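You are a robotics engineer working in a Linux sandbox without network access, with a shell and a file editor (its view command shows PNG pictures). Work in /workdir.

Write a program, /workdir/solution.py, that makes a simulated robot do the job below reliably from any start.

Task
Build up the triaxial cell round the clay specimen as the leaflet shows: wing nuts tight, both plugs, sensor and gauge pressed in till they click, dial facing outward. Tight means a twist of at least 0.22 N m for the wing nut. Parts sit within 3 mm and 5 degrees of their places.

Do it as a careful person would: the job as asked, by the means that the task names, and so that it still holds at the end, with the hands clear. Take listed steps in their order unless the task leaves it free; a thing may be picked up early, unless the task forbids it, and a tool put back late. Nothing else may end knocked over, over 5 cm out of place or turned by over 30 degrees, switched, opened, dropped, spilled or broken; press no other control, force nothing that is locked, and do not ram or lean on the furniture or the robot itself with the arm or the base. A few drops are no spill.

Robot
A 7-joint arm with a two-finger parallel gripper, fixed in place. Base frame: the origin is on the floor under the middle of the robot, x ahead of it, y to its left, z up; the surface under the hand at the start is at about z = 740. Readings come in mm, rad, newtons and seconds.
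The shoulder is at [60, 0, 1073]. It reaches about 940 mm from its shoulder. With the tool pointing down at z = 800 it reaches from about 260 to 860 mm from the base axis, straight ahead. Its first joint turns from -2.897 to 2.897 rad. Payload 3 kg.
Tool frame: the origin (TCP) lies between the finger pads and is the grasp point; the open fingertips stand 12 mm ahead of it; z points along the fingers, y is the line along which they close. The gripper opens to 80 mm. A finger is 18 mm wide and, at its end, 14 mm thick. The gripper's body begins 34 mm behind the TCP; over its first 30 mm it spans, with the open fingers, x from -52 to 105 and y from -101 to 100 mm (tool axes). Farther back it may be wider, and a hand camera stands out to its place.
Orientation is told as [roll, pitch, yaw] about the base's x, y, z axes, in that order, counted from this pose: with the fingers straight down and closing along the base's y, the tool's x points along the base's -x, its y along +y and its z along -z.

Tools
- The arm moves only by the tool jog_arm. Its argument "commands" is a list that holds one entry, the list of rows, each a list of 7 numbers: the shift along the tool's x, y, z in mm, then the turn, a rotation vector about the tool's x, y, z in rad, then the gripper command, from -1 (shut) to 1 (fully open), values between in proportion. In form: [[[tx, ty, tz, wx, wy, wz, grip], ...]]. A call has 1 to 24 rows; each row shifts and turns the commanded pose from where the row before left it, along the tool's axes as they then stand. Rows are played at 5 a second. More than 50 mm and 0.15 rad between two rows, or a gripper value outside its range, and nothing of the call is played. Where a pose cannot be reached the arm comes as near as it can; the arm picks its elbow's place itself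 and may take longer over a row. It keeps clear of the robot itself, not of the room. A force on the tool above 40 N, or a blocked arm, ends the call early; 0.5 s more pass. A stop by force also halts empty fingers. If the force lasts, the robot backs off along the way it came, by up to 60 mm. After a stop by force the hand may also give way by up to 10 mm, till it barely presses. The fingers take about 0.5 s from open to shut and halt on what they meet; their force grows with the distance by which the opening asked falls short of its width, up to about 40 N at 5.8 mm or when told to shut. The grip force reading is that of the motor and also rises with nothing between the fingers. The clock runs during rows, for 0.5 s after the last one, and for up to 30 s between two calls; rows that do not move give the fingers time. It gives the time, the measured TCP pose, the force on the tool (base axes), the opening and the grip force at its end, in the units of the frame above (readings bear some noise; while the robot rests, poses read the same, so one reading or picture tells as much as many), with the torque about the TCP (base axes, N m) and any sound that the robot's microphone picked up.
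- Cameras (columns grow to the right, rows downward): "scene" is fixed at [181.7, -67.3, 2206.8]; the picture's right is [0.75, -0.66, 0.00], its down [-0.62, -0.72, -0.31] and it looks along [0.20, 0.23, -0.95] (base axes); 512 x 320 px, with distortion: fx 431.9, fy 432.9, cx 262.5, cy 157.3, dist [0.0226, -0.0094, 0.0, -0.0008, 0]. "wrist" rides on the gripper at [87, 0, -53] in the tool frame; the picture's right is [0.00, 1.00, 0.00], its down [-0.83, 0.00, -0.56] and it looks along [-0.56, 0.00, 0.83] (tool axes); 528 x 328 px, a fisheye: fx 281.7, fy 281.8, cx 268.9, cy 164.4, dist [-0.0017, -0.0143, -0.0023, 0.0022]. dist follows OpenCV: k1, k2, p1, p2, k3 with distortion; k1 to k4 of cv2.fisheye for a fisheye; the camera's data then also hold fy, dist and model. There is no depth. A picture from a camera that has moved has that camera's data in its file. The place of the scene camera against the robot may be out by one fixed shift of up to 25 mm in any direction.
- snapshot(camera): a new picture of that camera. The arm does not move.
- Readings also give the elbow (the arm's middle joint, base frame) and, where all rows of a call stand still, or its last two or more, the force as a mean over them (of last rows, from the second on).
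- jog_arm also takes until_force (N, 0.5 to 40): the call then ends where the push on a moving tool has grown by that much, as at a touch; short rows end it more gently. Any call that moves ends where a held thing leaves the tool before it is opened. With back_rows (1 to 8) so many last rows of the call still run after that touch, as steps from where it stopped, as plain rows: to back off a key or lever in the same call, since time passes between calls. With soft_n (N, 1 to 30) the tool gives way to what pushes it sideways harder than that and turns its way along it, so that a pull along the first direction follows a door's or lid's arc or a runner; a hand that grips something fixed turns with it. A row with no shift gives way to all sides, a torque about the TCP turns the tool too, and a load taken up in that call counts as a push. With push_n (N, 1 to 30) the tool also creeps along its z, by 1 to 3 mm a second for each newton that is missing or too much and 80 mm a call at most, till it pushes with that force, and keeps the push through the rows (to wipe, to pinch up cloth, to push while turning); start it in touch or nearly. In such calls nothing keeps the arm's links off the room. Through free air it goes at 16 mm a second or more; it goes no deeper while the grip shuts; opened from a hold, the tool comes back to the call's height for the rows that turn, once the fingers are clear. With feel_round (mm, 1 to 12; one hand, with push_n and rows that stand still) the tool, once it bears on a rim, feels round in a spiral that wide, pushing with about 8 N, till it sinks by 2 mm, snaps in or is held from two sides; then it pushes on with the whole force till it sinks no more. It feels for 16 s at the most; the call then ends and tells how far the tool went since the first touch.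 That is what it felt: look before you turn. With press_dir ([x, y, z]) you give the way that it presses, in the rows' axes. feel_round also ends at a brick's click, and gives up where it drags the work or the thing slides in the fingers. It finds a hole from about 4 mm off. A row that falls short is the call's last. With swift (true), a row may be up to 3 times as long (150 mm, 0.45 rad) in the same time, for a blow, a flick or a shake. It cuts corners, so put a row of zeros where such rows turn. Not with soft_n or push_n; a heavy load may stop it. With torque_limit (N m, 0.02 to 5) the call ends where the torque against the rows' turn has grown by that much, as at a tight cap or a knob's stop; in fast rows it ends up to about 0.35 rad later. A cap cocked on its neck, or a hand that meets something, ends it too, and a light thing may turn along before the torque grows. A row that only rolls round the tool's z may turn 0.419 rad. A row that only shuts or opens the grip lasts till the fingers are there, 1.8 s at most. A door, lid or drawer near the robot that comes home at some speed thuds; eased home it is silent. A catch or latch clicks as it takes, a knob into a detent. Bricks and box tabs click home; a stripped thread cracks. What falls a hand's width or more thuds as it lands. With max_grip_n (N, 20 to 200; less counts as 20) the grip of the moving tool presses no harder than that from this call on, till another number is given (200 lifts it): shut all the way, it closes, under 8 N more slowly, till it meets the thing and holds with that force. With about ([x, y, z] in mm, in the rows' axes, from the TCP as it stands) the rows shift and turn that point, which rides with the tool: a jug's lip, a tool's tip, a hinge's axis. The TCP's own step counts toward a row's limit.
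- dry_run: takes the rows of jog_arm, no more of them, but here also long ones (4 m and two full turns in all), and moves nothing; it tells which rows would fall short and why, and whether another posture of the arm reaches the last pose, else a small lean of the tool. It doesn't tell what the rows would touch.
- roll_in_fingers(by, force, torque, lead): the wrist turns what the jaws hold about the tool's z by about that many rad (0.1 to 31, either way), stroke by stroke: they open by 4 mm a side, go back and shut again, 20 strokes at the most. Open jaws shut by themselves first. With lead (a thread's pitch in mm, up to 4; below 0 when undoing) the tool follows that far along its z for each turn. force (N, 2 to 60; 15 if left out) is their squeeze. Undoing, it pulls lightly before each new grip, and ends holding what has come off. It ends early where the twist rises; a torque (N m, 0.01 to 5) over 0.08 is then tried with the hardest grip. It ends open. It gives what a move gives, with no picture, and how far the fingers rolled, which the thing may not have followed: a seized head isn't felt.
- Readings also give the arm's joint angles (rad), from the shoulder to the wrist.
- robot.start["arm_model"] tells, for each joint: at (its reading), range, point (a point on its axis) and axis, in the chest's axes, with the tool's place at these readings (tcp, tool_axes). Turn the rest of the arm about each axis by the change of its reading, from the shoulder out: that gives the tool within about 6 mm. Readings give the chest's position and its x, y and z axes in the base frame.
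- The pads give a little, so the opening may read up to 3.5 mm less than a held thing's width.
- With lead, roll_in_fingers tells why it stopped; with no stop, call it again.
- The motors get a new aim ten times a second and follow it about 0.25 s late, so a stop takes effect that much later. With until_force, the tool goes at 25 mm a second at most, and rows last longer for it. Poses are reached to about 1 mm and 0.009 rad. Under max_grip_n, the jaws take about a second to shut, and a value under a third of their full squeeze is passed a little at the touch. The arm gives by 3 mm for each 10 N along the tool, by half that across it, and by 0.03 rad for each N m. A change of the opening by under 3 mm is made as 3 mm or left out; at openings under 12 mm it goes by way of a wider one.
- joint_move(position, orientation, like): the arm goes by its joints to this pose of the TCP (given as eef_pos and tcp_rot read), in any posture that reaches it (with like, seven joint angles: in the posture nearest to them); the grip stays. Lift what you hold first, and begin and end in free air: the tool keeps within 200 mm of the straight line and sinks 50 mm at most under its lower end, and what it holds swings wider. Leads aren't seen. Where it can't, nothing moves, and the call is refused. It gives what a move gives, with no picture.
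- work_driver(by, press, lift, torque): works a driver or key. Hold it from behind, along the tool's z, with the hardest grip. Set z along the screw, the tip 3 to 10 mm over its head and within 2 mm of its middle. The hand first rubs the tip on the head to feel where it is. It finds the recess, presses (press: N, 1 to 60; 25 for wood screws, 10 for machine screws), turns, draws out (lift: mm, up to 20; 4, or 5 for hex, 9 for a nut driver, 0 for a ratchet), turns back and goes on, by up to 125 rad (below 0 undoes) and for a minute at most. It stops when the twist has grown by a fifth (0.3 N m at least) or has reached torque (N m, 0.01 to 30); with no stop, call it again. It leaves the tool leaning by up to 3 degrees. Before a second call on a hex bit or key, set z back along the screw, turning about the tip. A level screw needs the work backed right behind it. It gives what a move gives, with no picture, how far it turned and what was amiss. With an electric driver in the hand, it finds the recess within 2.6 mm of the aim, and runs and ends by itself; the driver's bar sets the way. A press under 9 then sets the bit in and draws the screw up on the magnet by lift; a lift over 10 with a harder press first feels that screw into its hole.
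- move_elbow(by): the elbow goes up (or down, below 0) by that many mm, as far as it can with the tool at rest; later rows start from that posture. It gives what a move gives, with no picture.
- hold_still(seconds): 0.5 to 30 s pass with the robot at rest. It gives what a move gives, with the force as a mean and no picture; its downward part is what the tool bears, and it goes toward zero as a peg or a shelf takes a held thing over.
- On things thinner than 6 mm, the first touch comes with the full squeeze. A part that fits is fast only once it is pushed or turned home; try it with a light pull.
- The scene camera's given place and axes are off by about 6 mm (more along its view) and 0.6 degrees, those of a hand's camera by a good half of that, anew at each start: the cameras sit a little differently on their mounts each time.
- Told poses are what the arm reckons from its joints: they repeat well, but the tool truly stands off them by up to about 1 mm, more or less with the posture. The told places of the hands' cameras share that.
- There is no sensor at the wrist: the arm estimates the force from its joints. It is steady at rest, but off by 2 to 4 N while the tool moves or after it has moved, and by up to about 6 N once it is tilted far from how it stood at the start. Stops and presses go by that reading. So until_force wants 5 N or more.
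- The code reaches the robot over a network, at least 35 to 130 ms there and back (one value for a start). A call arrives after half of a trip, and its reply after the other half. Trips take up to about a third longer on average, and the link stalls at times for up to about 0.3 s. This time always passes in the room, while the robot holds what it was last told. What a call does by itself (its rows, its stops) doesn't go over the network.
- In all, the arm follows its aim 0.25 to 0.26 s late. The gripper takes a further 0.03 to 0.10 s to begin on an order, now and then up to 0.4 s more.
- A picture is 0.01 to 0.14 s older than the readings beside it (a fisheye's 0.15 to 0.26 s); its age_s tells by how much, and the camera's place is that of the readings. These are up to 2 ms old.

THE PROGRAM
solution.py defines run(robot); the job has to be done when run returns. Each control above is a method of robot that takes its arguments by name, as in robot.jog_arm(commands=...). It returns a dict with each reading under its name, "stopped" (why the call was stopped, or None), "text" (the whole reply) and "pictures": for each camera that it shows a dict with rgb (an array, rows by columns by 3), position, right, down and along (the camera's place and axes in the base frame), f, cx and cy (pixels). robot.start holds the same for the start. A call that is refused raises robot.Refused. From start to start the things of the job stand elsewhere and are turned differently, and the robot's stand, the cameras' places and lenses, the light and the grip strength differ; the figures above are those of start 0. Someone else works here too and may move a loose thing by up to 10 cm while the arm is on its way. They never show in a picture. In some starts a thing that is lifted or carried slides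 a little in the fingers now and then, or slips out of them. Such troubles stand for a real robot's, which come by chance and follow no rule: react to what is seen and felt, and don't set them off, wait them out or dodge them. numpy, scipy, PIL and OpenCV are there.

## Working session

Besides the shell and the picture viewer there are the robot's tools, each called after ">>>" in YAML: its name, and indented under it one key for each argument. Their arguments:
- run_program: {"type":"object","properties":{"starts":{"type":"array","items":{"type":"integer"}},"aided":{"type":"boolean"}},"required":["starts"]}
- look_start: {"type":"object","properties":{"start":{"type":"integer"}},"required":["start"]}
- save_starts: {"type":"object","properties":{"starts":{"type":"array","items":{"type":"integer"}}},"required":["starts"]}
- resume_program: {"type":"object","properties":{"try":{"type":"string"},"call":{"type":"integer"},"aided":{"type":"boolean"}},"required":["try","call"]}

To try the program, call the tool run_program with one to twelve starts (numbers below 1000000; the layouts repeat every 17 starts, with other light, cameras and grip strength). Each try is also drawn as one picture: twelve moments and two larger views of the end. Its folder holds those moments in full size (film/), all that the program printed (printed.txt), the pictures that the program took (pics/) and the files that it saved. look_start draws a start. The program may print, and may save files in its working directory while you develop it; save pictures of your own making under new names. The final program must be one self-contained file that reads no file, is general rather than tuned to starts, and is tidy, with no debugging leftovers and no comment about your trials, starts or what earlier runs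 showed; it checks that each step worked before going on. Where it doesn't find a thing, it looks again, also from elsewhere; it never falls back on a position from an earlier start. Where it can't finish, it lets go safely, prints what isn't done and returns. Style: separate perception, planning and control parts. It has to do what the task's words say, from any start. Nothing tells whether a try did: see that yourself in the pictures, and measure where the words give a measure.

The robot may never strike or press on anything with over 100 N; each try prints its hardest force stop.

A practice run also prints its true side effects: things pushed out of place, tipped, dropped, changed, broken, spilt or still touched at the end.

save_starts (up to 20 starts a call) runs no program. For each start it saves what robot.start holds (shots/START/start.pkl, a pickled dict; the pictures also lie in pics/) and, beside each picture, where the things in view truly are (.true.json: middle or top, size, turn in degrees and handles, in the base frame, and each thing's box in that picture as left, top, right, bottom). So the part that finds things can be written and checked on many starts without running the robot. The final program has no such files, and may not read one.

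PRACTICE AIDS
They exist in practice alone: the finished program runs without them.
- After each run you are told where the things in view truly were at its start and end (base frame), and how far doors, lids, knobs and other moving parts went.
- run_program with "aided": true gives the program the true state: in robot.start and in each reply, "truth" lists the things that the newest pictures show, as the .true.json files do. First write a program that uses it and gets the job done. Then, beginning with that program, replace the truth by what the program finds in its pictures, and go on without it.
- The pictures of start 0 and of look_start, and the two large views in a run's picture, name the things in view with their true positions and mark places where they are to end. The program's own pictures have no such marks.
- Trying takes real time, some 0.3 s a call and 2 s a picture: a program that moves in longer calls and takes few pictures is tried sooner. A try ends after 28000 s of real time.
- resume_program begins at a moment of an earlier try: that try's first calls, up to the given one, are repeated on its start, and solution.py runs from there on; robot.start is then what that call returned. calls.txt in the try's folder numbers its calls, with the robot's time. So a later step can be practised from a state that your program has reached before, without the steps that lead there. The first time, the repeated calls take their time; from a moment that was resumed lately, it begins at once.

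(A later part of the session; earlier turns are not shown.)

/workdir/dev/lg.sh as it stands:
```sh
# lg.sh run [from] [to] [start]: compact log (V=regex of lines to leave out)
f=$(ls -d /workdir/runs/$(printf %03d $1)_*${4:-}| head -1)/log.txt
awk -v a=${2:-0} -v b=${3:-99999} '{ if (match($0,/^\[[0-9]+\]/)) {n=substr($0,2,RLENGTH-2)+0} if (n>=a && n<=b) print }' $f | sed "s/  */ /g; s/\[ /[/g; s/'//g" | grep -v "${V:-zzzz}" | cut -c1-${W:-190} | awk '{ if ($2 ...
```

```bash
cd /workdir; V="confirm nut" N=40 bash dev/lg.sh 41 470 570 95; cat src/s42_route.py; cat src/s62_scout.py
```

```text
 | L0.0 [0.1-0.5]
[478] SITS True [0. -0. 0.]
[478] CHECKPOINT cell head t 677.3 cpu 169
[478] PICK nut [411.6 17.6 749.5] cost 33 tilt 30 32 -> set None w 45.6 False 56.6 | L0.9 [0.30.3]
[493] picked True 44.6
[495] jog_ [458.9 42.6 881.2] F [-0.2, -3.1, -0.4] w 0.0 [stopped in row 9: the held thing left the tool]
[495] TROUBLE place the part slipped out of the fingers
[495] LOSE nut [411.5 17.6 749.5]
[496] SEEK LOST nut [458.9 42.6 740. ]
[513] confirm base 0.58 moved [0.1 -0.4 0. ] 0.002 TB [0.1 0.1 0.8] t0 y-96
[525] adopt nut [438. 23.6 749.5] (array([439.1, 23.8, 748.3]), np.float64(1.29), [0.32, 0.94, -0.09], TB [-1.1 -0.8 0.7] t90 y-77) 
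[525] found [439.1 23.8 748.3] 1.29 TB [-1.1 -0.8 0.7] t90 y-77
[525] PICK nut [439.1 23.8 748.3] cost 32 tilt 30 40 -> set None w 45.6 False 56.6
[529] join [539. 29.6 1239.4] F [-0.5, -1.4, 0.1] w 80.0 []
[532] jog_ [432.9 23.4 876.2] F [-0.4, -1.1, 0.2] w 80.0 [out of reach, approached as far as the arm can: row 2 (row 2: joint 4 at its end (1 is at the shoulder); short by 8.0 mm and 0.0 rad
[533] TROUBLE pick the arm has no posture for that pose
[534] LOOK ROUND [450.6 26.8 749.4]
[537] jog_ [433.5 22.9 878.5] F [0.8, -1.4, 0.1] w 80.0 [out of reach, approached as far as the arm can: row 1 (row 1: joint 4 at its end (1 is at the shoulder); short by 11.0 mm and 0.0 rad
[539] jog_ [434.3 23.1 879.6] F [-0.8, -2.3, 1.2] w 80.0 ["out of reach, approached as far as the arm can: row 1 (row 1: the arm would meet the robots body; short by 11.0 mm and 0.0 rad)"]
[541] jog_ [434.3 23. 879.6] F [-1.0, -2.3, 1.3] w 80.0 ["out of reach, approached as far as the arm can: row 1 (row 1: the arm would meet the robots body; short by 12.0 mm and 0.0 rad)"]
[541] PICK nut [439.1 23.8 748.3] cost 40 tilt 15 15 -> set None w 45.6 False 56.6
[544] jog_ [434.3 23. 879.6] F [-1.1, -2.3, 1.4] w 80.0 ["out of reach, approached as far as the arm can: row 1 (row 1: the arm would meet the robots body; short by 12.0 mm and 0.0 rad)"]
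[544] TROUBLE pick the arm cannot rise
[545] LOOK ROUND [450.6 26.8 749.4]
[548] jog_ [434.3 23. 879.6] F [-1.0, -2.5, 1.2] w 80.0 ["out of reach, approached as far as the arm can: row 1 (row 1: the arm would meet the robots body; short by 13.0 mm and 0.0 rad)"]
[550] jog_ [434.3 23. 879.6] F [-1.2, -2.3, 1.3] w 80.0 ["out of reach, approached as far as the arm can: row 1 (row 1: the arm would meet the robots body; short by 13.0 mm and 0.0 rad)"]
[552] jog_ [434.3 23. 879.6] F [-1.2, -2.4, 1.2] w 80.0 ["out of reach, approached as far as the arm can: row 1 (row 1: the arm would meet the robots body; short by 13.0 mm and 0.0 rad)"]
[552] PICK nut [439.1 23.8 748.3] cost 40 tilt 15 15 -> set None w 45.6 False 56.6
[555] jog_ [434.3 23. 879.6] F [-1.2, -2.5, 1.2] w 80.0 ["out of reach, approached as far as the arm can: row 1 (row 1: the arm would meet the robots body; short by 13.0 mm and 0.0 rad)"]
[555] TROUBLE pick the arm cannot rise
[556] LOOK ROUND [450.6 26.8 749.4]
[559] jog_ [434.3 23. 879.6] F [-1.1, -2.3, 1.3] w 80.0 ["out of reach, approached as far as the arm can: row 1 (row 1: the arm would meet the robots body; short by 13.0 mm and 0.0 rad)"]
[561] jog_ [434.3 23. 879.6] F [-1.0, -2.4, 1.3] w 80.0 ["out of reach, approached as far as the arm can: row 1 (row 1: the arm would meet the robots body; short by 13.0 mm and 0.0 rad)"]
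[563] jog_ [434.3 23. 879.6] F [-1.1, -2.6, 1.3] w 80.0 ["out of reach, approached as far as the arm can: row 1 (row 1: the arm would meet the robots body; short by 13.0 mm and 0.0 rad)"]
[563] PICK nut [439.1 23.8 748.3] cost 45 tilt 15 15 -> set None w 38 False 49.0
[566] jog_ [434.3 23. 879.6] F [-1.3, -2.6, 1.3] w 80.0 ["out of reach, approached as far as the arm can: row 1 (row 1: the arm would meet the robots body; short by 13.0 mm and 0.0 rad)"]
[566] TROUBLE pick the arm cannot rise
[567] LOOK ROUND [450.6 26.8 749.4]
[570] jog_ [434.3 23. 879.6] F [-1.1, -2.6, 1.3] w 80.0 ["out of reach, approached as far as the arm can: row 1 (row 1: the arm would meet the robots body; short by 13.0 mm and 0.0 rad)"]
# ============================================================================
# Planning, 2: ways through the air, and places to look from
# ============================================================================

def upper_hull(values):
    """The least concave run of values that nowhere lies under these."""
    corners = [0]
    while corners[-1] < len(values) - 1:
        last = corners[-1]
        slopes = (values[last + 1:] - values[last]) / np.arange(1, len(values) - last)
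        corners.append(last + 1 + int(slopes.argmax()))
    return np.interp(np.arange(len(values)), corners, values[corners])


def low_way(space, poses, q, carried):
    """The poses at the least heights that clear the bench, with no steeper ramps than two in one, and joints for them."""
    marks = np.r_[0, np.cumsum(np.linalg.norm(np.diff(poses[:, :2, 3], axis=0), axis=1))]
    floors = poses[:, 2, 3] + space.travel_lack(poses, carried)
    floors[[0, -1]] = np.maximum(floors, poses[:, 2, 3])[[0, -1]]
    for _ in range(3):
        poses = lifted(poses, (floors - 2 * np.abs(marks - marks[:, None])).max(1) - poses[:, 2, 3])
        q = space.kinematics.solve(poses, q)[0]
        floors = np.maximum(floors, poses[:, 2, 3] + space.arm_lack(q) + 20)
    return poses, q


def routes(space, joints, start, goal, carried, low=False):
    """Ways from the start over everything on the bench to the goal: the most direct one first, low ones if asked for."""
    kinematics = space.kinematics
    ends = [q[0] for q, room in (kinematics.reach([goal]), kinematics.solve([goal], joints, 40)) if room[0] > -0.5]
    for hugging, end, pull in itertools.product((True, False)[not low:], ends, (0.0, 0.4, 0.8)):
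        count = 3 + int(max(np.abs(end - joints).max() / 0.07, gap(start, goal)[0] / 15) + 20 * pull)
        shares = np.linspace(0, 1, count)[:, None]
        q = joints + shares * (end - joints)
        q[:, 1:6] += pull * np.sin(math.pi * shares) * (EASY_POSTURE[1:6] - q[:, 1:6])
        poses = kinematics.forward(q)
        poses[0], poses[-1] = start, goal
        if hugging:
            poses, q = low_way(space, poses, q, carried)
        else:
            heights = upper_hull(poses[:, 2, 3] + np.maximum(space.cruise_lack(poses, carried), space.arm_lack(q) + 20))
            poses = lifted(poses, heights - poses[:, 2, 3])
        if kinematics.solve(poses, q)[1].min() > -0.2 and not space.crowds_robot(poses[2:-2]).any():
            yield [*poses, goal]


def ring_of_views(kinematics, azimuths, radius, lean):
    """High views that sweep over the bench, clear of anything that may stand on it."""
    return [tool_pose(kinematics.around(azimuth, radius, TABLE_Z + 290), azimuth, lean)
            for azimuth in azimuths if abs(azimuth) < math.radians(101)]


def close_view(space, spot, side=0.0):
    """A low view down on the spot, or None. The camera is on the robot's side of it, or that much to one side."""
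    kinematics = space.kinematics
    azimuth, radius = kinematics.azimuth(spot), kinematics.radius(spot)
    place = kinematics.around(azimuth, np.clip(radius, 330, 760), spot[2] + 110)
    lean = float(np.clip((radius - 730) / 350, 0, 0.5))
    swings = np.array([0, -0.5, 0.5, -1.0, 1.0])
    poses = np.array([tool_pose(place, azimuth, lean) @ turn_z(side + swing) for swing in swings])
    rises = space.cruise_lack(poses, finger_points(80))
    poses = lifted(poses, rises)
    fine = (kinematics.reach(poses)[1] > 0.05) & ~space.crowds_robot(poses)
    return poses[np.where(fine, rises + 25 * np.abs(swings), np.inf).argmin()] if fine.any() else None


def easiest(space, poses, opening):
    """Of these tool poses, the one that leaves fingers, hand and arm the most room just over it, and leans the least."""
    poses = np.array(poses)
    q, room = space.kinematics.reach(poses)
    grades = space.grade(lifted(poses, np.full(len(poses), 3.0)), finger_points(opening))
    return poses[np.argmax(2 * np.sqrt(grades) + 10 * np.minimum(room, 0.4) - 5 * (space.arm_lack(q) > -5) - 8 * poses[:, 2, 2])]


def touching(point):
    """Poses in which the shut fingers touch a point from above: with their ends, or leaning, with an edge."""
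    return [frame(point) @ turn_z(angle) @ turn_y(lean) @ FINGERS_DOWN @ shift(8.8 * np.sign(lean), 0, -TIP_AHEAD)
            for angle in np.radians(range(0, 360, 30)) for lean in (0, -0.3, 0.3, -0.6, 0.6)]


def tour(spots, start, apart=85.0):
    """A few places such that each spot is near one of them, in an order that makes a short way."""
    spots, stops = np.array(spots), []
    while len(spots):
        near = np.linalg.norm(spots[:, None, :2] - spots[:, :2], axis=2) < apart
        group = near[near.sum(1).argmax()]
        stops.append(spots[group].mean(0))
        spots = spots[~group]
    ordered = [start]
    while stops:
        ordered.append(stops.pop(int(np.argmin([np.linalg.norm(stop - ordered[-1]) for stop in stops]))))
    return ordered[1:]
# ============================================================================
# Control, 2: travelling over the bench and looking at it
# ============================================================================

class Scout:
    """Takes the hand from place to place, takes pictures and keeps the belief about the bench up to date."""

    def __init__(self, robot):
        self.arm, self.kinematics = Arm(robot), Kinematics(robot.start)
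        self.bench = Bench(Camera(robot.start["pictures"]["wrist"], self.arm.pose))
        self.grasp = np.eye(4)

    def space(self, without=None):
        """The room round the hand. It keeps higher than anything that is not found yet.

        The empty hand also keeps over whatever someone may move meanwhile. A load is carried low, lest it fall far.
        """
        things = [thing for thing in self.bench.things if thing not in (self.arm.load, without)]
        loose = [thing.kind for thing in things if not thing.fitted and thing.kind not in FURNISHINGS and not self.arm.load]
        heights = [float(np.ptp(SHAPES[kind].skin[:, 2])) for kind in loose + self.bench.missing()]
        return Space(self.kinematics, things, max([28.0 if self.arm.load else 80.0] + heights), 35.0 * bool(self.bench.missing()))

    def carried(self):
        load = [apply(inverse(self.grasp), self.arm.load.shape.skin)] if self.arm.load else []
        return np.vstack([finger_points(self.arm.width)] + load)

    def travel(self, goal):
        """Goes to the goal by a way that the arm says it can follow, if need be from an easier posture."""
        space = self.space()
        for fresh in (False, True):
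            if fresh:
                self.ease(space, goal)
            for route in routes(space, self.arm.joints, self.arm.aim, goal, self.carried(), bool(self.arm.load)):
                if self.arm.can_follow(route):
                    with contextlib.suppress(Unreachable):
                        return self.arm.move(*route)
        raise Unreachable("there is no way there")

    def hover(self, tool):
        """Goes to the travelling height over a pose, in a posture that leaves the arm room on its way down to it."""
        space = self.space()
        over = raised(tool, space.cruise_lack([tool], self.carried())[0])
        self.travel(over)
        (now, room), (best, _) = self.kinematics.solve([tool], self.arm.joints, 12, 0.0), self.kinematics.reach([tool])
        if room[0] < 0 or space.arm_lack(now)[0] > max(-10, space.arm_lack(best)[0] + 3):
            high = raised(over, 60)
            self.arm.follow([high])
            self.arm.take_posture(high, self.kinematics.solve([high], best)[0][0])
            self.arm.move(over)

    def ease(self, space, goal):
        """Goes high over the bench and takes up the posture there that suits the goal."""
        azimuth = self.kinematics.azimuth(self.arm.aim[:3, 3])
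        place = self.kinematics.around(azimuth, 480, TABLE_Z + 500)
        self.arm.follow([raised(self.arm.aim, space.cruise_lack([self.arm.aim], self.carried())[0])])
        self.arm.follow([raised(self.arm.aim, place[2] - self.arm.aim[2, 3] - 150), frame(place, self.arm.aim[:3, :3])])
        if self.arm.pose[2, 3] < place[2] - 60:
            raise Trouble("the arm cannot rise")
        high = frame(place) @ turn_z(azimuth - self.kinematics.azimuth(goal[:3, 3])) @ frame(axes=goal[:3, :3])
        self.arm.take_posture(high, self.kinematics.reach([high])[0][0])

    def look(self):
        self.arm.rest()
        rgb = self.arm.robot.snapshot(camera="wrist")["pictures"]["wrist"]["rgb"]
        load = Thing(self.arm.load.kind, self.arm.pose @ inverse(self.grasp)) if self.arm.load else None
        return Picture(self.bench.camera, rgb, self.arm.pose, self.arm.width, load)

    def look_from(self, views):
        """Pictures from those of the views that the arm can get to."""
        pictures = []
        for view in views:
            with contextlib.suppress(Trouble):
                self.travel(view)
                pictures.append(self.look())
        return pictures

    def look_at(self, spots, side=0.0):
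        space = self.space()
        views = [close_view(space, stop, side) for stop in tour(spots, self.arm.aim[:3, 3])]
        return self.look_from([view for view in views if view is not None])

    def survey(self):
        """Calibrates the camera and finds all things: first from high up, then from close by."""
        bench, kinematics = self.bench, self.kinematics
        pictures = self.look_from(ring_of_views(kinematics, np.radians(range(90, 9, -20)), 380, -0.2))
        fingers = pictures[-1:]
        for opening in (50, 22):
            self.arm.set_fingers(opening)
            fingers.append(self.look())
        self.arm.set_fingers(80)
        bench.calibrate_by_fingers(fingers)
        pictures += self.look_from(ring_of_views(kinematics, np.radians(range(-10, -71, -20)), 380, -0.2))
        bench.find(["base"], pictures, kinematics.shoulder, 850)
        middle = kinematics.azimuth(bench.one("base").middle) if bench.things else 0.0
        sweep = np.radians(range(-53, 60, 15) if bench.things else range(-90, 91, 15))
        pictures += self.look_from(ring_of_views(kinematics, middle + sweep, 590, 0.0))
        bench.things.clear()
        bench.find(["base"], pictures, kinematics.shoulder, 850)
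        if not bench.things:
            raise Trouble("the cell's base is nowhere to be seen")
        bench.calibrate_by_base(fingers, pictures)
        centre = bench.one("base").pose[:3, 3]
        bench.find(bench.missing(), pictures, centre, 700)
        small = [thing for thing in bench.things if thing.kind not in FURNISHINGS]
        spots = [np.r_[thing.middle[:2], TABLE_Z] for thing in small]
        pictures += self.look_at(spots)
        bench.calibrate_by_all(fingers, pictures)
        bench.things = [thing for thing in bench.things if thing.kind in FURNISHINGS]
        bench.find(bench.missing(), pictures, centre, 700)
        bench.footprint = [Thing(thing.kind, thing.pose) for thing in bench.things]

    def seek_round(self, kind, spots, centre, reach):
        """Looks down on the spots, and then closely at whatever may be a thing of this kind. Gives the thing, or None."""
        bench = self.bench
        self.arm.set_fingers(80)
        pictures = self.look_at([spot for spot in spots if 240 < self.kinematics.radius(spot) < 950])
        bench.review(pictures, centre, 0.6 * reach)
        suspects = [thing.middle for merit, thing in bench.suspects(kind, pictures, centre, reach) if merit > 0.03]
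        for spot in [spot for k, spot in enumerate(suspects) if all(math.dist(spot, other) > 25 for other in suspects[:k])][:3]:
            close = [picture for side in (-0.9, 0.0, 0.9) for picture in self.look_at([spot], side)]
            if thing := bench.adopt(kind, close, spot):
                return thing
        return None

    def seek_lost(self, trace):
        kind, place = trace
        thing = self.seek_round(kind, place + 75 * circle(4), place, 190)
        if thing:
            self.bench.traces = [other for other in self.bench.traces if other is not trace]
        return thing

    def seek(self, kind):
        """Looks for a missing thing: round the places where one was lost, and then all over the bench."""
        for trace in [trace for trace in self.bench.traces[::-1] if trace[0] == kind]:
            if thing := self.seek_lost(trace):
                return thing
        grid = np.mgrid[-60:1000:130, -1000:1000:130, TABLE_Z:TABLE_Z + 1].reshape(3, -1).T
        if thing := self.seek_round(kind, grid[outside(self.bench.footprint, grid) < 130], self.kinematics.shoulder, 950):
            return thing
        raise Trouble(f"the {kind} is nowhere to be seen")

    def look_round(self, place):
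        """Finds out anew what stands round a place, from high enough to be clear of a cell that has been moved."""
        self.arm.set_fingers(80)
        azimuths = self.kinematics.azimuth(place) + np.array([-0.25, 0.0, 0.25])
        pictures = self.look_from(ring_of_views(self.kinematics, azimuths, np.clip(self.kinematics.radius(place), 400, 620), 0.0))
        self.bench.review(pictures, place, 100)
        self.bench.find(self.bench.missing(), pictures, place, 220)
```

```bash
cd /workdir; cat src/s40_arm.py; sed -n 524,546p runs/041_start95/calls.txt; grep -n "joint 4" runs/041_start95/log.txt | head -3 | cut -c1-400; grep -c "out of reach" runs/04*/log.txt runs/039*/log.txt
```

```text
# ============================================================================
# Planning, 1: the arm's kinematics and the room it needs
# ============================================================================

EASY_POSTURE = np.array([0.0, 0.15, 0.0, 2.05, 0.0, 0.95, 0.0])


def stacked(places, axes):
    poses = np.tile(np.eye(4), (len(places), 1, 1))
    poses[:, :3, 3], poses[:, :3, :3] = places, axes
    return poses


def lifted(poses, heights):
    return stacked(poses[:, :3, 3] + np.outer(heights, UP), poses[:, :3, :3])


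class Kinematics:
    """Forward and inverse kinematics, for many joint sets at once, from the model that the robot tells."""

    def __init__(self, start):
        model = start["arm_model"]
        self.low, self.high = np.array(model["range"]).T
        points = np.array(model["point"] + [model["tcp"]]) + start["chest position"]
        axes, tool = unit(model["axis"]), np.array(model["tool_axes"]).T
        for k, angle in enumerate(model["at"]):
            back = turn(-angle * axes[k])[:3, :3]
            points[k + 1:] = (points[k + 1:] - points[k]) @ back.T + points[k]
            axes[k + 1:], tool = axes[k + 1:] @ back.T, back @ tool
        self.shoulder, self.steps, self.axes = points[0], np.diff(points, axis=0), axes
        self.tool = Rotation.from_matrix(tool).as_matrix()
        self.spins = [np.cross(np.eye(3), axis) for axis in axes]

    def links(self, q):
        """For each joint its place and the axes of the link after it, and the place of the TCP."""
        place, axes = np.tile(self.shoulder, (len(q), 1)), np.eye(3)
        places, frames = [], []
        for k, spin in enumerate(self.spins):
            sin, cos = np.sin(q[:, k])[:, None, None], np.cos(q[:, k])[:, None, None]
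            axes = axes @ (np.eye(3) + sin * spin + (1 - cos) * (spin @ spin))
            places.append(place)
            frames.append(axes)
            place = place + axes @ self.steps[k]
        return places, frames, place

    def forward(self, q):
        _, frames, tcp = self.links(np.atleast_2d(q))
        return stacked(tcp, frames[-1] @ self.tool)

    def wrist_frames(self, q):
        """The frames of the forearm and of the wrist, both at the sixth joint."""
        places, frames, _ = self.links(q)
        return [stacked(places[5], frames[k]) for k in (4, 5)]

    def azimuth(self, place):
        return heading(np.asarray(place) - self.shoulder)

    def radius(self, place):
        return float(np.linalg.norm((np.asarray(place) - self.shoulder)[:2]))

    def around(self, azimuth, radius, z):
        return np.r_[self.shoulder[:2] + radius * np.array([math.cos(azimuth), math.sin(azimuth)]), z]

    def first_guesses(self, poses):
        wrist = poses[:, :3, 3] - 200 * poses[:, :3, 2] - self.shoulder
        q = np.tile(EASY_POSTURE, (len(poses), 1))
        q[:, 0] = np.arctan2(wrist[:, 1], wrist[:, 0])
        yaw = np.arctan2(-poses[:, 1, 0] - poses[:, 0, 1], poses[:, 1, 1] - poses[:, 0, 0])
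        middle = (self.low[6] + self.high[6]) / 2
        q[:, 6] = np.clip(middle + wrap(q[:, 0] - yaw - middle), self.low[6] + 0.1, self.high[6] - 0.1)
        return q

    def reach(self, poses):
        """Joint angles with the elbow up, and how much room is left: below 0 the pose is out of reach."""
        poses = np.asarray(poses)
        guesses = self.first_guesses(poses)
        q, room = guesses.copy(), np.full(len(poses), -1.0)
        near = np.linalg.norm(poses[:, :3, 3] - 207 * poses[:, :3, 2] - self.shoulder, axis=1) < 810
        for twist in (0.0, -1.4, 1.4):
            open_ = np.flatnonzero(near & (room < 0.15))
            if len(open_):
                found, left = self.solve(poses[open_], guesses[open_] + twist * np.array([0, 0, 0, 0, 1, 0, -0.8]))
                better = left > room[open_]
                q[open_[better]], room[open_[better]] = found[better], left[better]
        return q, room

    def solve(self, poses, seeds, rounds=30, elbow_pull=0.3):
        poses = np.asarray(poses)
        q = np.array(np.broadcast_to(seeds, (len(poses), 7)), float)
        for step in range(rounds):
            places, frames, tcp = self.links(q)
            twist = Rotation.from_matrix(poses[:, :3, :3] @ np.swapaxes(frames[-1] @ self.tool, 1, 2)).as_rotvec()
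            miss = np.c_[(poses[:, :3, 3] - tcp) / 400, twist]
            axes = np.stack([axes @ axis for axes, axis in zip(frames, self.axes)], 1)
            J = np.swapaxes(np.concatenate([np.cross(axes, tcp[:, None] - np.stack(places, 1)) / 400, axes], 2), 1, 2)
            wish = np.clip(self.low + 0.3 - q, 0, None) - np.clip(q - self.high + 0.3, 0, None)
            wish[:, 2] -= elbow_pull * q[:, 2]
            wish *= step < rounds - 6
            pull = np.linalg.solve(J @ np.swapaxes(J, 1, 2) + 1e-3 * np.eye(6), miss[..., None] - J @ wish[..., None])
            move = wish + (np.swapaxes(J, 1, 2) @ pull)[..., 0]
            q = np.clip(q + move / np.maximum(1, np.abs(move).max(1, keepdims=True) / 0.4), self.low, self.high)
        room = np.minimum(np.minimum(q - self.low, self.high - q).min(1) - 0.04, q[:, 3] - 0.6)
        return q, np.where(np.abs(miss).max(1) < 2e-3, room, -1.0)


class Space:
    """The bench as a map of heights, one cell a millimetre. Where the hand has room, it can also rise freely."""

    MARGINS = (1, 2, 4, 7, 12, 20)
    EXTREMES = np.array([(110.0, 0, -70), (0, 104, -60), (0, -104, -60), (0, 0, 0), (-53, 0, -70), (0, 0, -200)])

    def __init__(self, kinematics, things, headroom=80.0, perch=0.0):
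        """On its way the hand stays over the headroom, and leaves room for a perch of this height on tall things."""
        self.kinematics, self.headroom = kinematics, headroom
        points = np.vstack([apply(thing.pose, thing.shape.skin) for thing in things] + [[(500, 0, TABLE_Z)]])
        self.corner = np.floor(points[:, :2].min(0)) - 30
        cells = np.rint(points[:, :2] - self.corner).astype(int)
        heights = np.zeros(cells.max(0) + 30, np.float32)
        np.maximum.at(heights, (cells[:, 0], cells[:, 1]), (points[:, 2] - TABLE_Z).astype(np.float32))
        heights = cv2.morphologyEx(heights, cv2.MORPH_CLOSE, np.ones((5, 5), np.uint8))
        self.maps, grown = {}, 0
        for margin in self.MARGINS:
            self.maps[margin] = heights = cv2.dilate(heights, disk(margin - grown))
            grown = margin
        heights += np.float32(perch) * (heights > 100)

    def lack(self, poses, points, margin, least=0.0):
        """How far each pose must rise for its points to stand over everything within the margin of them."""
        heights, lacks = self.maps[margin], []
        for chunk in np.array_split(np.asarray(poses, np.float32).reshape(-1, 4, 4), 1 + len(poses) // 100):
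            x, y, z = np.swapaxes(chunk[:, :3, :3] @ points.T.astype(np.float32) + chunk[:, :3, 3:], 0, 1)
            rows = np.clip(x - np.float32(self.corner[0] - 0.5), 0, heights.shape[0] - 1).astype(np.intp)
            columns = np.clip(y - np.float32(self.corner[1] - 0.5), 0, heights.shape[1] - 1).astype(np.intp)
            lacks.append((np.maximum(heights[rows, columns], least) - z).max(1, initial=-np.inf) + TABLE_Z)
        return np.concatenate(lacks)

    def arm_lack(self, q):
        forearm, wrist = self.kinematics.wrist_frames(q)
        return np.maximum(self.lack(forearm, FOREARM_POINTS, 12), self.lack(wrist, WRIST_POINTS, 12))

    def crowds_robot(self, poses):
        offsets = (poses[:, :2, :3] @ self.EXTREMES.T + poses[:, :2, 3:]) - self.kinematics.shoulder[:2, None]
        return np.linalg.norm(offsets, axis=1).min(1) < 190

    def grade(self, poses, fingers):
        """From 0, where the hand would touch something, to 4, where it has ample room."""
        grades, left = np.zeros(len(poses), int), np.flatnonzero(~self.crowds_robot(poses))
        for grade, (near, far) in enumerate(((1, 4), (2, 4), (4, 7), (7, 12)), 1):
            left = left[self.lack(poses[left], fingers, near) < 0.0]
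            left = left[self.lack(poses[left], HAND_POINTS, far) < -1.5 * grade]
            grades[left] = grade
        return grades

    def travel_lack(self, poses, carried):
        """How far the poses lie under the height at which the hand travels safely, with the points that it carries."""
        return self.lack(poses, np.vstack([HAND_POINTS, carried]), 20, self.headroom) + 15

    def cruise_lack(self, poses, carried):
        return np.maximum(0, self.travel_lack(poses, carried))
524 762.3 s hold_still
525 762.4 s snapshot
526 785.9 s jog_arm
527 786.9 s jog_arm
528 790.0 s jog_arm
529 792.3 s joint_move
530 792.5 s dry_run
531 796.0 s jog_arm
532 797.2 s jog_arm
533 798.1 s jog_arm
534 799.2 s jog_arm
535 800.1 s jog_arm
536 801.0 s jog_arm
537 801.9 s jog_arm
538 802.9 s jog_arm
539 803.8 s jog_arm
540 804.7 s jog_arm
541 814.4 s jog_arm
542 815.4 s jog_arm
543 816.1 s jog_arm
544 817.0 s jog_arm
545 818.1 s jog_arm
546 819.0 s jog_arm
154:[532]    jog_ [432.9  23.4 876.2] F [-0.4, -1.1, 0.2] w 80.0 ['out of reach, approached as far as the arm can: row 2 (row 2: joint 4 at its end (1 is at the shoulder); short by 8.0 mm and 0.0 rad)']
157:[537]    jog_ [433.5  22.9 878.5] F [0.8, -1.4, 0.1] w 80.0 ['out of reach, approached as far as the arm can: row 1 (row 1: joint 4 at its end (1 is at the shoulder); short by 11.0 mm and 0.0 rad)']
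runs/040_start80/log.txt:0
runs/041_start101/log.txt:0
runs/041_start86/log.txt:0
runs/041_start88/log.txt:0
runs/041_start90/log.txt:0
runs/041_start91/log.txt:0
runs/041_start92/log.txt:0
runs/041_start95/log.txt:61
runs/041_start97/log.txt:0
runs/041_start99/log.txt:0
runs/039_start68/log.txt:0
runs/039_start70/log.txt:0
runs/039_start72/log.txt:0
runs/039_start76/log.txt:0
runs/039_start77/log.txt:0
runs/039_start79/log.txt:0
runs/039_start80/log.txt:0
runs/039_start81/log.txt:1
runs/039_start83/log.txt:0
```

View /workdir/runs/041_start95/film.png

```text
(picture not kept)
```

```bash
cd /workdir; cat src/s52_plan.py; cat dev/lib.py | head -70; cat dev/p1.py
```

```text
# ============================================================================
# Planning, 4: the leaflet's steps, and the transfers that bring a part to its seat
# ============================================================================

class Seat:
    """A part's place on its host, the way it goes in, and how far over that place it is let go."""

    def __init__(self, name, kind, host, place, way, release=0.0):
        self.name, self.kind, self.host, self.place, self.way, self.release = name, kind, host, place, way, release
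        self.part = None

    def pose(self, bench):
        return bench.one(self.host).pose @ shift(*self.place)


def leaflet_seats():
    specimen, upper_disc, cap = PEDESTAL_TOP + DISC_THICK + np.cumsum([0, 76, DISC_THICK])
    wall = PLATE_TOP + RING_THICK
    head = wall + WALL_HEIGHT - HEAD_UNDER
    return [Seat("sealing ring", "ring", "base", (0, 0, PLATE_TOP), "set", 12.0),
            Seat("lower disc", "disc", "base", (0, 0, PEDESTAL_TOP), "set"),
            Seat("specimen", "specimen", "base", (0, 0, specimen), "set"),
            Seat("upper disc", "disc", "base", (0, 0, upper_disc), "set"),
            Seat("loading cap", "cap", "base", (0, 0, cap), "set"),
            Seat("ball", "ball", "base", (0, 0, cap + 23), "drop", 3.5),
            Seat("cell wall", "wall", "base", (0, 0, wall), "slide"),
            Seat("cell head", "head", "base", (0, 0, head), "slide"),
            *[Seat(f"wing nut {k + 1}", "nut", "head", (*place, HEAD_TOP), "screw", 7.0) for k, place in enumerate(ROD_PLACES)],
            Seat("vent plug", "vent plug", "head", (*VENT_PLACE, HEAD_TOP - 8), "press"),
            Seat("loading ram", "ram", "head", (0, 0, cap + 30 - head), "slide"),
            *[Seat(kind, kind, "base", (*place, PORT_TOP - STEM), "press") for kind, place in PORT_PLACES.items()]]


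ANY_SPIN = [turn_z(angle) for angle in np.radians(range(0, 360, 15))]
HALF_TURNS = ANY_SPIN[::12]
TOPPLING = [shift(z=9.5 * abs(math.sin(tilt))) @ turn_x(tilt) @ spin for tilt in (0.0, -0.22, 0.22, -0.48, 0.48) for spin in HALF_TURNS]
SPARES = ((11.0, 0.0), (6.0, 4.0))
CRAMPED = np.array([np.inf, 12.0, 5.0, 1.5, 0.0])


class Stand:
    """A pose in which a part can be left, the spins about its z that make no difference, and the way it gets there."""

    def __init__(self, pose, spins, way="set", host=None, cost=0.0):
        self.pose, self.spins, self.way, self.host, self.cost = pose, spins, way, host, cost


def own_spins(kind, pose):
    if kind in ("head", "gauge"):
        return [LEVEL]
    if kind == "specimen" and abs(pose[2, 2]) < 0.5:
        return HALF_TURNS + [shift(z=2 * SHAPES[kind].middle[2]) @ turn_x(math.pi) @ spin for spin in HALF_TURNS]
    return HALF_TURNS if kind == "nut" or abs(pose[2, 2]) < 0.5 else ANY_SPIN


def respun(part, like):
    """Of the poses in which the part would look the same, the one that is nearest to the given one."""
    spins = own_spins(part.kind, part.pose)
    if spins is ANY_SPIN:
        spins = [turn_z(heading(part.pose[:3, :3].T @ like[:3, 0]))]
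    return min((part.pose @ spin for spin in spins), key=lambda pose: gap(pose, like)[1])


class Transfer:
    """One pick and place. For each end: the part's pose, spun to suit the hold, and the opening of the free fingers."""

    def __init__(self, hold, start, stand, end, cost):
        self.hold, self.stand, self.cost = hold, stand, cost
        (self.start, self.start_opening), (self.end, self.end_opening) = start, end


class Planner:
    """Finds the cheapest chain of transfers for a part, by way of free places on the bench and holes in the rack."""

    def __init__(self, space, bench, part):
        self.space, self.bench, self.part = space, bench, part
        self.start = Stand(part.pose, own_spins(part.kind, part.pose))
        usual, self.holds = holds_for(part)
        if self.holds:
            self.rate([self.start])
            fair = [self.holds[k] for k in np.argsort(self.start.arrivals)[:60] if np.isfinite(self.start.arrivals[k])]
            usual += [hold for hold in fair if hold.clears(part.shape)][:24]
        self.holds = usual

    def free_spots(self, count=4):
        """Open places on the bench that are in easy reach and not far from the part."""
        kinematics, others = self.space.kinematics, self.bench.besides(self.part)
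        spots = np.mgrid[0:900:15, -900:900:15, TABLE_Z:TABLE_Z + 1].reshape(3, -1).T
        radii = np.linalg.norm(spots[:, :2] - kinematics.shoulder[:2], axis=1)
        keep = (radii > 330) & (radii < 760) & (outside(self.bench.footprint, spots) < -0.7 * self.part.shape.size)
        spots, radii, room = spots[keep], radii[keep], np.inf
        points = np.vstack([apply(other.pose, other.shape.skin[::3]) for other in others])
        for height in (-5, 45, 70, 110, 150):
            apart = KDTree(points[points[:, 2] > TABLE_Z + height, :2]).query(spots[:, :2])[0]
            room = np.minimum(room, apart - max(height - 10, 0) / 2 - self.part.shape.size)
        for _, place in self.bench.traces:
            room = np.minimum(room, np.linalg.norm(spots - place, axis=1) - self.part.shape.size - 40)
        costs = 0.1 * np.maximum(70 - room, 0) + np.abs(radii - 540) / 120
        costs += np.linalg.norm(spots - self.part.middle, axis=1) / 300 + np.where(room < 8, np.inf, 0)
        chosen = []
        while len(chosen) < count and np.isfinite(costs.min(initial=np.inf)):
            chosen.append((spots[costs.argmin()], 0.3 * costs.min()))
            costs[np.linalg.norm(spots - chosen[-1][0], axis=1) < 70] = np.inf
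        return chosen

    def bench_stands(self):
        kind, stands = self.part.kind, []
        rests = [shift(z=-SHAPES[kind].skin[:, 2].min())] * (kind not in RACKED)
        if kind in RACKED and kind != "ram" or kind == "nut":
            rests += [lying(GRIPS[kind][2], roll) for roll in (0, math.pi)[:1 + (kind == "gauge")]]
        if self.part.leaning:
            rests.append(raised(self.part.pose, -self.part.bottom))
        for (spot, cost), rest in itertools.product(self.free_spots(), rests):
            middle = apply(rest, SHAPES[kind].middle) * (1, 1, 0)
            spins = TOPPLING if kind == "nut" and rest[2, 2] > 0.9 else own_spins(kind, rest)
            stands += [Stand(frame(spot) @ yaw @ frame(-middle) @ rest, spins, cost=cost)
                       for yaw in ([LEVEL] if spins is ANY_SPIN else ANY_SPIN[::2])]
        return stands

    def rack_stands(self):
        kind, rack = self.part.kind, self.bench.one("rack")
        if kind not in RACKED or rack is None:
            return []
        stands = [Stand(rack.pose @ shift(x, 0, RACK_TOP - RACKED[kind][1]) @ yaw, own_spins(kind, LEVEL), "slide", rack, 4.0)
                  for x, radius in RACK_HOLES if radius == RACKED[kind][0] for yaw in (ANY_SPIN if kind == "gauge" else [LEVEL])]
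        others = [other for other in self.bench.besides(self.part) if other is not rack]
        return [stand for stand in stands if all(overlap(Thing(kind, stand.pose), other) < 0.01 for other in others)]

    def ease(self, tools, holds):
        """For each tool pose, how hard it is for hand and arm to work there, and the opening that suits it."""
        space, costs, openings = self.space, np.full(len(tools), np.inf), np.zeros(len(tools))
        widths = np.array([hold.width for hold in holds])
        fine = (tools[:, 2, 2] < 0.1) & (np.linalg.norm(tools[:, :3, 3] - 207 * tools[:, :3, 2] - space.kinematics.shoulder, axis=1) < 810)
        for width, (spare, extra) in itertools.product(set(widths), SPARES):
            chosen = np.flatnonzero(fine & (widths == width) & (costs > extra))
            if len(chosen):
                opening = holds[chosen[0]].slack(spare)
                cost = extra + CRAMPED[space.grade(tools[chosen], np.vstack([finger_points(opening), finger_points(width)]))]
                openings[chosen[cost < costs[chosen]]] = opening
                costs[chosen] = np.minimum(costs[chosen], cost)
        chosen = np.flatnonzero(np.isfinite(costs))
        if len(chosen):
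            q, room = space.kinematics.reach(tools[chosen])
            rises = space.cruise_lack(tools[chosen], finger_points(80)) + self.part.shape.size
            room = np.minimum(room, space.kinematics.solve(lifted(tools[chosen], rises), q, 15)[1])
            azimuths = np.abs(q[:, 0])
            costs[chosen] += 25 * np.maximum(0.35 - room, 0) + 10 * np.maximum(azimuths - 1.6, 0) + 0.4 * np.abs(q[:, 4])
            costs[chosen] += 5 * np.maximum(tools[chosen, 2, 2] + 0.55, 0)
            costs[chosen[(room < 0.02) | (space.arm_lack(q) > -5)]] = np.inf
        return costs, openings

    def rate(self, stands):
        """For each stand and hold: the cost of working there, and the spin and the opening that go with it."""
        spins = [stand.pose @ np.array(stand.spins) for stand in stands]
        poses = np.array([hold.pose for hold in self.holds])
        tools = (np.concatenate(spins)[:, None] @ poses).reshape(-1, 4, 4)
        costs, openings = (values.reshape(-1, len(poses)) for values in self.ease(tools, self.holds * (len(tools) // len(poses))))
        first, columns = 0, np.arange(len(poses))
        for stand, choices in zip(stands, spins):
            best = first + costs[first:first + len(choices)].argmin(0)
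            stand.costs, stand.ends = costs[best, columns], list(zip(choices[best - first], openings[best, columns]))
            stand.arrivals = stand.costs + [hold.cost for hold in self.holds] + stand.cost + 12
            stand.arrivals[[stand.host is not None and not hold.exact for hold in self.holds]] = np.inf
            first += len(choices)

    def access(self):
        """How hard it is to take the part where it is."""
        self.rate([self.start])
        return float(self.start.arrivals.min()) - 12

    def upright_hold(self):
        """The easiest exact hold on the part where it is, with the part's pose that goes with it."""
        self.rate([self.start])
        k = np.argmin(np.where([hold.exact and hold.cost == 0 for hold in self.holds], self.start.costs, np.inf))
        return self.holds[k], self.start.ends[k][0]

    def first_transfer(self, goal=None):
        """The first transfer on the way to the goal, or to any other place if there is no goal. None if there is none."""
        start = self.start
        self.rate([start] + [goal] * bool(goal))
        for tool in self.part.shunned:
            start.costs = start.costs + [15 * (gap(pose @ hold.pose, tool)[1] < 0.4) for hold, (pose, _) in zip(self.holds, start.ends)]
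        stands, further = [goal] * bool(goal), [0.0] * bool(goal)
        if not goal or (start.costs + goal.arrivals).min() > 26:
            stops = self.bench_stands() + self.rack_stands()
            if stops:
                self.rate(stops)
                stands, further = stands + stops, further + list(self.remaining(stops, goal))
        if not stands:
            return None
        totals = start.costs + np.array([stand.arrivals + cost for stand, cost in zip(stands, further)])
        k, h = np.unravel_index(totals.argmin(), totals.shape)
        return Transfer(self.holds[h], start.ends[h], stands[k], stands[k].ends[h], totals[k, h]) if np.isfinite(totals[k, h]) else None

    @staticmethod
    def remaining(stops, goal):
        """For each stop, the cost of the rest of the way: by one more transfer or up to three."""
        if not goal:
            return np.zeros(len(stops))
        costs, arrivals = np.array([stop.costs for stop in stops]), np.array([stop.arrivals for stop in stops])
        rest = (costs + goal.arrivals).min(1)
        for _ in range(2):
            rest = np.minimum(rest, (costs + (arrivals + rest[:, None]).min(0)).min(1))
        return rest


def foreseen(bench, seats, part):
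    """The things round a part as they will stand when the seats that come before its own are filled."""
    things = bench.besides(part)
    for seat in itertools.takewhile(lambda seat: seat.kind != part.kind, (seat for seat in seats if not seat.part)):
        things = [thing for thing in things if thing.fitted or thing.kind != seat.kind]
        host = next(thing for thing in things if thing.kind == seat.host)
        things.append(Thing(seat.kind, host.pose @ shift(*seat.place)))
        things[-1].fitted = True
    return things


def blockers(kinematics, bench, part):
    """The loose parts near a part: first those without which it is easiest to take."""
    def access_without(other):
        return Planner(Space(kinematics, [t for t in bench.besides(part) if t is not other]), bench, part).access()
    near = [other for other in bench.besides(part) if other.kind in GRIPS and not other.fitted
            and np.linalg.norm(other.middle - part.middle) < 60 + other.shape.size + other.middle[2] - TABLE_Z]
    return sorted(near, key=lambda other: (access_without(other), np.linalg.norm(other.middle - part.middle)))


def goal_of(seat, bench):
    spins = [LEVEL] if seat.kind in ("head", "gauge") else ANY_SPIN
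    return Stand(raised(seat.pose(bench), seat.release), spins, seat.way, bench.one(seat.host))
import glob,pickle,sys,time,os
for f in sorted(glob.glob('/workdir/src/s*.py')): exec(compile(open(f).read(),f,'exec'))
sys.path.insert(0,'/workdir/dev')
from sheet import sheet
np.set_printoptions(precision=2,suppress=True,linewidth=170)
def survey_of(n):
    shots,truth,start=pickle.load(open(glob.glob(f'/workdir/runs/*_start{n}/survey.pkl')[0],'rb'))
    cam=Camera(start['pictures']['wrist'],pose_of(start))
    return cam,{k:Picture(cam,d['rgb'],pose_of(l),l['width']) for k,l,d in shots},truth,start
NAMES={'cell base':'base','red sealing ring':'ring','porous disc':'disc','clay specimen':'specimen','brass loading cap':'cap','steel ball':'ball','clear cell wall':'wall','blue cell head':'head','loading ram':'ram','wing nut':'nut','yellow vent plug':'vent plug','blue pressure sensor':'sensor','pressure gauge':'gauge','red blanking plug':'red plug','ball holder':'holder','ribbed parts board':'tray'}
def true_things(truth):
    out=[]
    for t in truth:
        k=NAMES.get(t['name'])
        if k is None: continue
        c=np.array(t['centre']); y=math.radians(t['yaw']); sh=SHAPES[k]
        if t['tilt']>45: R=turn_z(y if k in('nut','gauge') else y-math.pi/2)@turn_x(math.pi/2)
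        else: R=turn_z(y)
        T=frame(c)@R@frame(-sh.middle)
        if any(o.kind==k and np.linalg.norm(o.middle-c)<5 for o in out): continue
        out.append(Thing(k,T))
    return out
STARTS=[n for n in range(51,68) if n!=64]
def crop(p,things,centre,half=30,scale=4,others=(),gain=1.3):
    c=p.project(np.array(centre)[None])[0]; M=np.array([[scale,0,scale*(half-c[0])],[0,scale,scale*(half-c[1])]])
    im=cv2.warpAffine(np.clip(p.rgb[:,:,::-1]*gain,0,255).astype(np.uint8),M,(int(2*half*scale),)*2,flags=cv2.INTER_CUBIC)
    for t in things:
        o=Outline(p,t,others)
        for u,v in o.pixels@M[:,:2].T+M[:,2]: cv2.circle(im,(int(round(u)),int(round(v))),0,(0,255,0),-1)
    return im
def label(im,s): cv2.putText(im,s,(3,12),0,0.42,(0,255,255),1); return im
def tour_of(n):
    d=pickle.load(open(sorted(glob.glob(f'/workdir/runs/*_start{n}/tour.pkl'))[-1],'rb'))
    cam=Camera(d['start']['pictures']['wrist'],pose_of(d['start'])); cam.mount,cam.grey=d['mount'],d['grey']
    b=Bench(cam); b.things=[Thing(*x) for x in d['things']]
    return b,[Picture(cam,*x) for x in d['pictures']],[Picture(cam,*x) for x in d['fingers']],d['start']
def truth_of(n):
    if n==64:
        L=[('cell base',397,402,837,-46),('red sealing ring',159,434,759,0),('porous disc',33,480,760,0),('porous disc',74,538,760,0),('clay specimen',645,231,778,0),('brass loading cap',215,289,750,0),('steel ball',327,153,747,0),('clear cell wall',272,554,812,0),('blue cell head',175,784,763,-82),('loading ram',486,299,778,0),('wing nut',609,279,749,-92),('wing nut',453,90,749,-3),('wing nut',527,107,749,-14),('wing nut',609,-49,749,-88),('yellow vent plug',361,119,748,-42),('blue pressure sensor',563,36,751,164),('pressure gauge',725,66,751,5)]
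        return true_things([dict(name=a,centre=(x,y,z),yaw=w,tilt=90*any(k in a for k in('nut','plug','sensor','gauge'))) for a,x,y,z,w in L])
    return true_things(pickle.load(open(glob.glob(f'/workdir/runs/*_start{n}/survey.pkl')[0],'rb'))[1])
def miss(t,T):
    c=[o for o in T if o.kind==t.kind]
    if not c: return None
    o=min(c,key=lambda o:np.linalg.norm((o.middle-t.middle)[:2]))
    ang=gap(o.pose,t.pose)[1] if t.kind in('head','base') else angle_between(o.pose[:3,2],t.pose[:3,2])
    return np.linalg.norm((o.middle-t.middle)[:2]),math.degrees(ang)
FAILS=[(51,'nut',821),(51,'red plug',657),(52,'nut',840),(52,'sensor',702),(53,'nut',423),(54,'gauge',733),(57,'nut',749),(58,'nut',708),(59,'nut',735),(60,'nut',567),(62,'nut',616),(62,'nut',511),(65,'nut',800),(65,'red plug',738),(65,'gauge',886),(65,'sensor',868),(66,'vent plug',659),(67,'nut',478)]
def scene(n,kind,r):
    b,P,F,start=tour_of(n); T=truth_of(n); kin=Kinematics(start)
    K=[Thing(*x) for x in pickle.load(open(f'/workdir/dev/found{n}.pkl','rb'))]
    if n in(62,66): K=[k for k in K if k.kind!='nut']+[t for t in T if t.kind=='nut']
    K=[k for k in K if k.kind!='ball']+[t for t in T if t.kind=='ball']
    b.things=K; b.footprint=[Thing(t.kind,t.pose) for t in K]
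    for seat in leaflet_seats():
        part=[t for t in b.all(seat.kind) if not t.fitted][0]
        if part.kind==kind and abs(kin.radius(part.middle)-r)<2: return b,kin,part,seat
        part.pose=seat.pose(b); part.fitted=True
def describe(t,kin):
    a,b=t.start@t.hold.pose,t.end@t.hold.pose
    tl=lambda T:round(math.degrees(math.acos(-T[2,2])))
    w={'set':'T','slide':'R'}.get(t.stand.way) if t.stand.host is None or t.stand.host.kind=='rack' else 'G'
    return f"{w}{tl(a)}/{tl(b)}"+('n' if abs(t.start_opening-t.hold.width)<9 or abs(t.end_opening-t.hold.width)<9 else '')
START0=pickle.load(open('/workdir/shots/0/start.pkl','rb'))
def look_of(run,call):
    d=pickle.load(open(glob.glob(f'/workdir/runs/{run:03d}_*/look{call:04d}.pkl')[0] if isinstance(run,int) else f'/workdir/runs/{run}/look{call:04d}.pkl','rb'))
    cam=Camera(START0['pictures']['wrist'],pose_of(START0)); cam.mount,cam.grey=d['mount'],d['grey']
    p=Picture(cam,d['rgb'],d['tool'],d['opening'],d['load'] and Thing(*d['load']))
    b=Bench(cam)
    for k,T,f in d['things']: t=Thing(k,T); t.fitted=f; b.things.append(t)
exec(open('/workdir/dev/lib.py').read())
def describe(t,kin):
    a,b=t.start@t.hold.pose,t.end@t.hold.pose
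    tl=lambda T:round(math.degrees(math.acos(-T[2,2])))
    w={'set':'T','slide':'R'}.get(t.stand.way) if t.stand.host is None or t.stand.host.kind=='rack' else 'G'
    return f"{w}{tl(a)}/{tl(b)}"+('n' if abs(t.start_opening-t.hold.width)<9 or abs(t.end_opening-t.hold.width)<9 else '')
for n in map(int,sys.argv[1:]):
    b,P,F,start=tour_of(n); T=truth_of(n); kin=Kinematics(start); t0=time.time()
    K=[Thing(*x) for x in pickle.load(open(f'/workdir/dev/found{n}.pkl','rb'))]
    if n in(62,66): K=[k for k in K if k.kind!='nut']+[t for t in T if t.kind=='nut']
    K=[k for k in K if k.kind!='ball']+[t for t in T if t.kind=='ball']
    b.things=K; b.footprint=[Thing(t.kind,t.pose) for t in K]; out=[]
    for seat in leaflet_seats():
        part=[t for t in b.all(seat.kind) if not t.fitted][0]; s=seat.kind[:4]+':'; c=None
        for k in range(4):
            sp=Space(kin,b.besides(part),80); goal=goal_of(seat,b)
            t=Planner(sp,b,part).first_transfer(goal)
            if t is None: s+=f'FAIL(r{kin.radius(part.middle):.0f})'; break
            c=c or t.cost; s+=describe(t,kin); part.pose=t.stand.pose
            if t.stand is goal: break
        part.pose=seat.pose(b); part.fitted=True
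        if c is None or c>(33 if seat.kind=='nut' else 19): out.append(s+f'={c or 0:.0f}')
    print(n,round(time.time()-t0),' '.join(out),flush=True)
```

```bash
cd /workdir; echo 86; V="confirm|in hand" N=14 W=260 bash dev/lg.sh 41 1335 1385 86 | grep -v -E "confirm|in hand"; echo 90; N=60 W=260 bash dev/lg.sh 41 1570 1640 90 | grep -v -E "confirm|in hand"; echo 92; grep -n "40 N\|above" runs/041_start92/log.txt | cut -c1-250
```

```text
86
 | L-0.6 [-0.10.2]
[1337] PICK gauge [540. 135. 751.] cost 31 tilt 50 40 -> slide rack w 50.0 True 61.0
[1351] picked True 49.1
[1353] jog_ [740. 115. 840.2] F [0.4, -0.5, -1.7] w 49.1 [the forearm leant on something, up to 43 N, hardest press of base, trunk or arm so far: 41 N, stopped in row 21: the arm was blocked (forearm on something outside)]
[1353] TROUBLE place the arm did not arrive
[1353] PUT BACK
[1354] jog_ [740. 114.8 840. ] F [0.9, 0.3, -1.0] w 49.1 [hardest press of base, trunk or arm so far: 41 N]
[1356] jog_ [552.3 129. 798.7] F [2.5, -1.9, -0.7] w 49.1 [hardest press of base, trunk or arm so far: 41 N]
[1357] hold seconds=0.5 [552.4 128.9 798.6] F [2.6, -1.9, -0.7] w 49.1 [hardest press of base, trunk or arm so far: 41 N]
[1359] jog_ [551.6 128.1 775.8] F [1.6, -2.9, -0.1] w 49.1 [hardest press of base, trunk or arm so far: 41 N]
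[1360] hold seconds=0.5 [551.6 128.2 776.1] F [1.5, -3.0, 0.0] w 49.1 [hardest press of base, trunk or arm so far: 41 N]
90

[1576] jog_ until_force=10.0 [498.4 317.6 821.7] F [-1.4, -0.8, -0.7] w 49.3 [stopped in row 11: touch] | L1.4 [0.4-0.3]
[1577] jog_ until_force=16.0 [498.5 317.7 821.7] F [-1.5, -0.1, -0.9] w 49.3 [stopped in row 7: touch]
[1578] jog_ until_force=26.0 [498.2 318.2 820.5] F [-1.0, 0.2, -1.8] w 49.3 [heard: snap, stopped in row 9: touch]
[1580] SITS True [0. -0. 0.]
[1580] CHECKPOINT gauge t 2909.9 cpu 648
[1580] PICK sensor [671.9 -89.1 751. ] cost 19 tilt 40 50 -> press base w 22.0 True 33.0
[1594] picked True 21.0
[1598] join [536.6 -60.1 1239.9] F [0.0, -0.1, -0.9] w 21.0 []
[1598] TROUBLE place there is no way there
[1598] PUT BACK
[1612] LOOK ROUND [460.9 358.5 766. ]
[1625] PICK sensor [672.1 -89. 751. ] cost 22 tilt 30 60 -> press base w 22.0 True 33.0
[1640] picked True 21.0
92
15:[163]    jog_ until_force=12.0 [390.6 284.8 786.4] F [-0.4, -1.1, 1.8] w 79.9 ['stopped in row 11: the force on the tool passed its limit at 40 N (the readings are from after the stop)']
```

```bash
cd /workdir; echo 101; N=200 W=230 bash dev/lg.sh 41 560 1245 101 | grep -v -E "confirm|in hand|caught|CHECKP|jog_" | head -70
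```

```text
101
 | L0.5 [-0.20.1]
[562] picked True 43.6
[574] PICK nut [615. 120. 751.9] cost 15 tilt 0 0 -> screw head w 19.0 True 30.0
[588] picked True 17.9
[649] RUN DOWN True 0.8
[649] SITS True [-0.5 0.1 0.8]
[649] PICK nut [365.7 -503.4 749.5] cost 27 tilt 30 32 -> set None w 45.6 False 56.6
[664] picked True 44.7
[678] PICK nut [615. 120. 751.9] cost 12 tilt 0 0 -> screw head w 19.0 True 30.0
[683] picked False 79.7
[683] PICK nut [621.1 121.3 751.9] cost 12 tilt 0 0 -> screw head w 19.0 True 30.0
[698] picked True 17.9
[758] RUN DOWN True 0.7
[758] SITS True [-0.6 -0.6 0.7]
[758] PICK nut [289.1 78. 749.5] cost 44 tilt 40 40 -> set None w 45.6 False 56.6
[763] picked False 80.0
[763] PICK nut [312. 110.4 750.2] cost 27 tilt 40 17 -> set None w 45.6 False 56.6
[768] picked False 80.0
[768] PICK nut [311.2 136.7 749.5] cost 27 tilt 40 22 -> set None w 45.6 False 56.6
[783] TROUBLE pick the fingers did not get the nut
[783] LOSE nut [311.4 136. 749.5]
[784] SEEK LOST nut [311.4 136. 740. ]
[809] adopt nut [455. -2.5 748.2] None TB [-22. -50.5 188.8] t0 y-167
[822] adopt nut [486.7 27.2 768.9] None TB [52.3 -79.2 168.1] t0 y-146
[834] adopt nut [347.1 -25.9 773.9] None TB [85.9 -27.1 163.1] t0 y-167
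[834] found NOTHING
[834] SEEK nut
[834] SEEK LOST nut [311.4 136. 740. ]
[859] adopt nut [494.6 16.6 755.8] None TB [44.4 -68.6 181.2] t0 y-146
[871] adopt nut [456.7 -3.1 748.2] None TB [-23.7 -49.9 188.8] t0 y-167
[884] adopt nut [402.4 12.3 757.1] None TB [30.6 -65.3 179.9] t0 y-167
[884] found NOTHING
[1102] adopt nut [434.6 -570.5 749.5] (array([433.9, -571. , 749.7]), np.float64(1.39), [-0.01, 0.99, -0.11], TB [0.1 1. -0.7] t90 y146) 
[1102] found [433.9 -571. 749.7] 1.389337221379122 TB [0.1 1. -0.7] t90 y146
[1102] PICK nut [433.9 -571. 749.7] cost 27 tilt 15 54 -> set None w 45.6 False 56.6
[1110] TROUBLE pick the nut is not where it was
[1110] LOSE nut [433.9 -571. 749.7]
[1111] SEEK LOST nut [433.9 -571. 740. ]
[1140] adopt nut [361.2 -638.5 749.5] (array([360.9, -638.7, 749.2]), np.float64(1.26), [0.32, 0.95, -0.01], TB [0.1 -0.3 -0.2] t90 y136) 
[1140] found [360.9 -638.7 749.2] 1.26 TB [0.1 -0.3 -0.2] t90 y136
[1140] PICK nut [360.9 -638.7 749.2] cost 27 tilt 15 50 -> set None w 45.6 False 56.6
[1154] picked True 43.2
[1168] PICK nut [615. 120. 751.9] cost 13 tilt 0 0 -> screw head w 19.0 True 30.0
[1182] picked True 17.9
[1243] RUN DOWN True 0.8
[1243] SITS True [-0.6 0. 0.8]
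```

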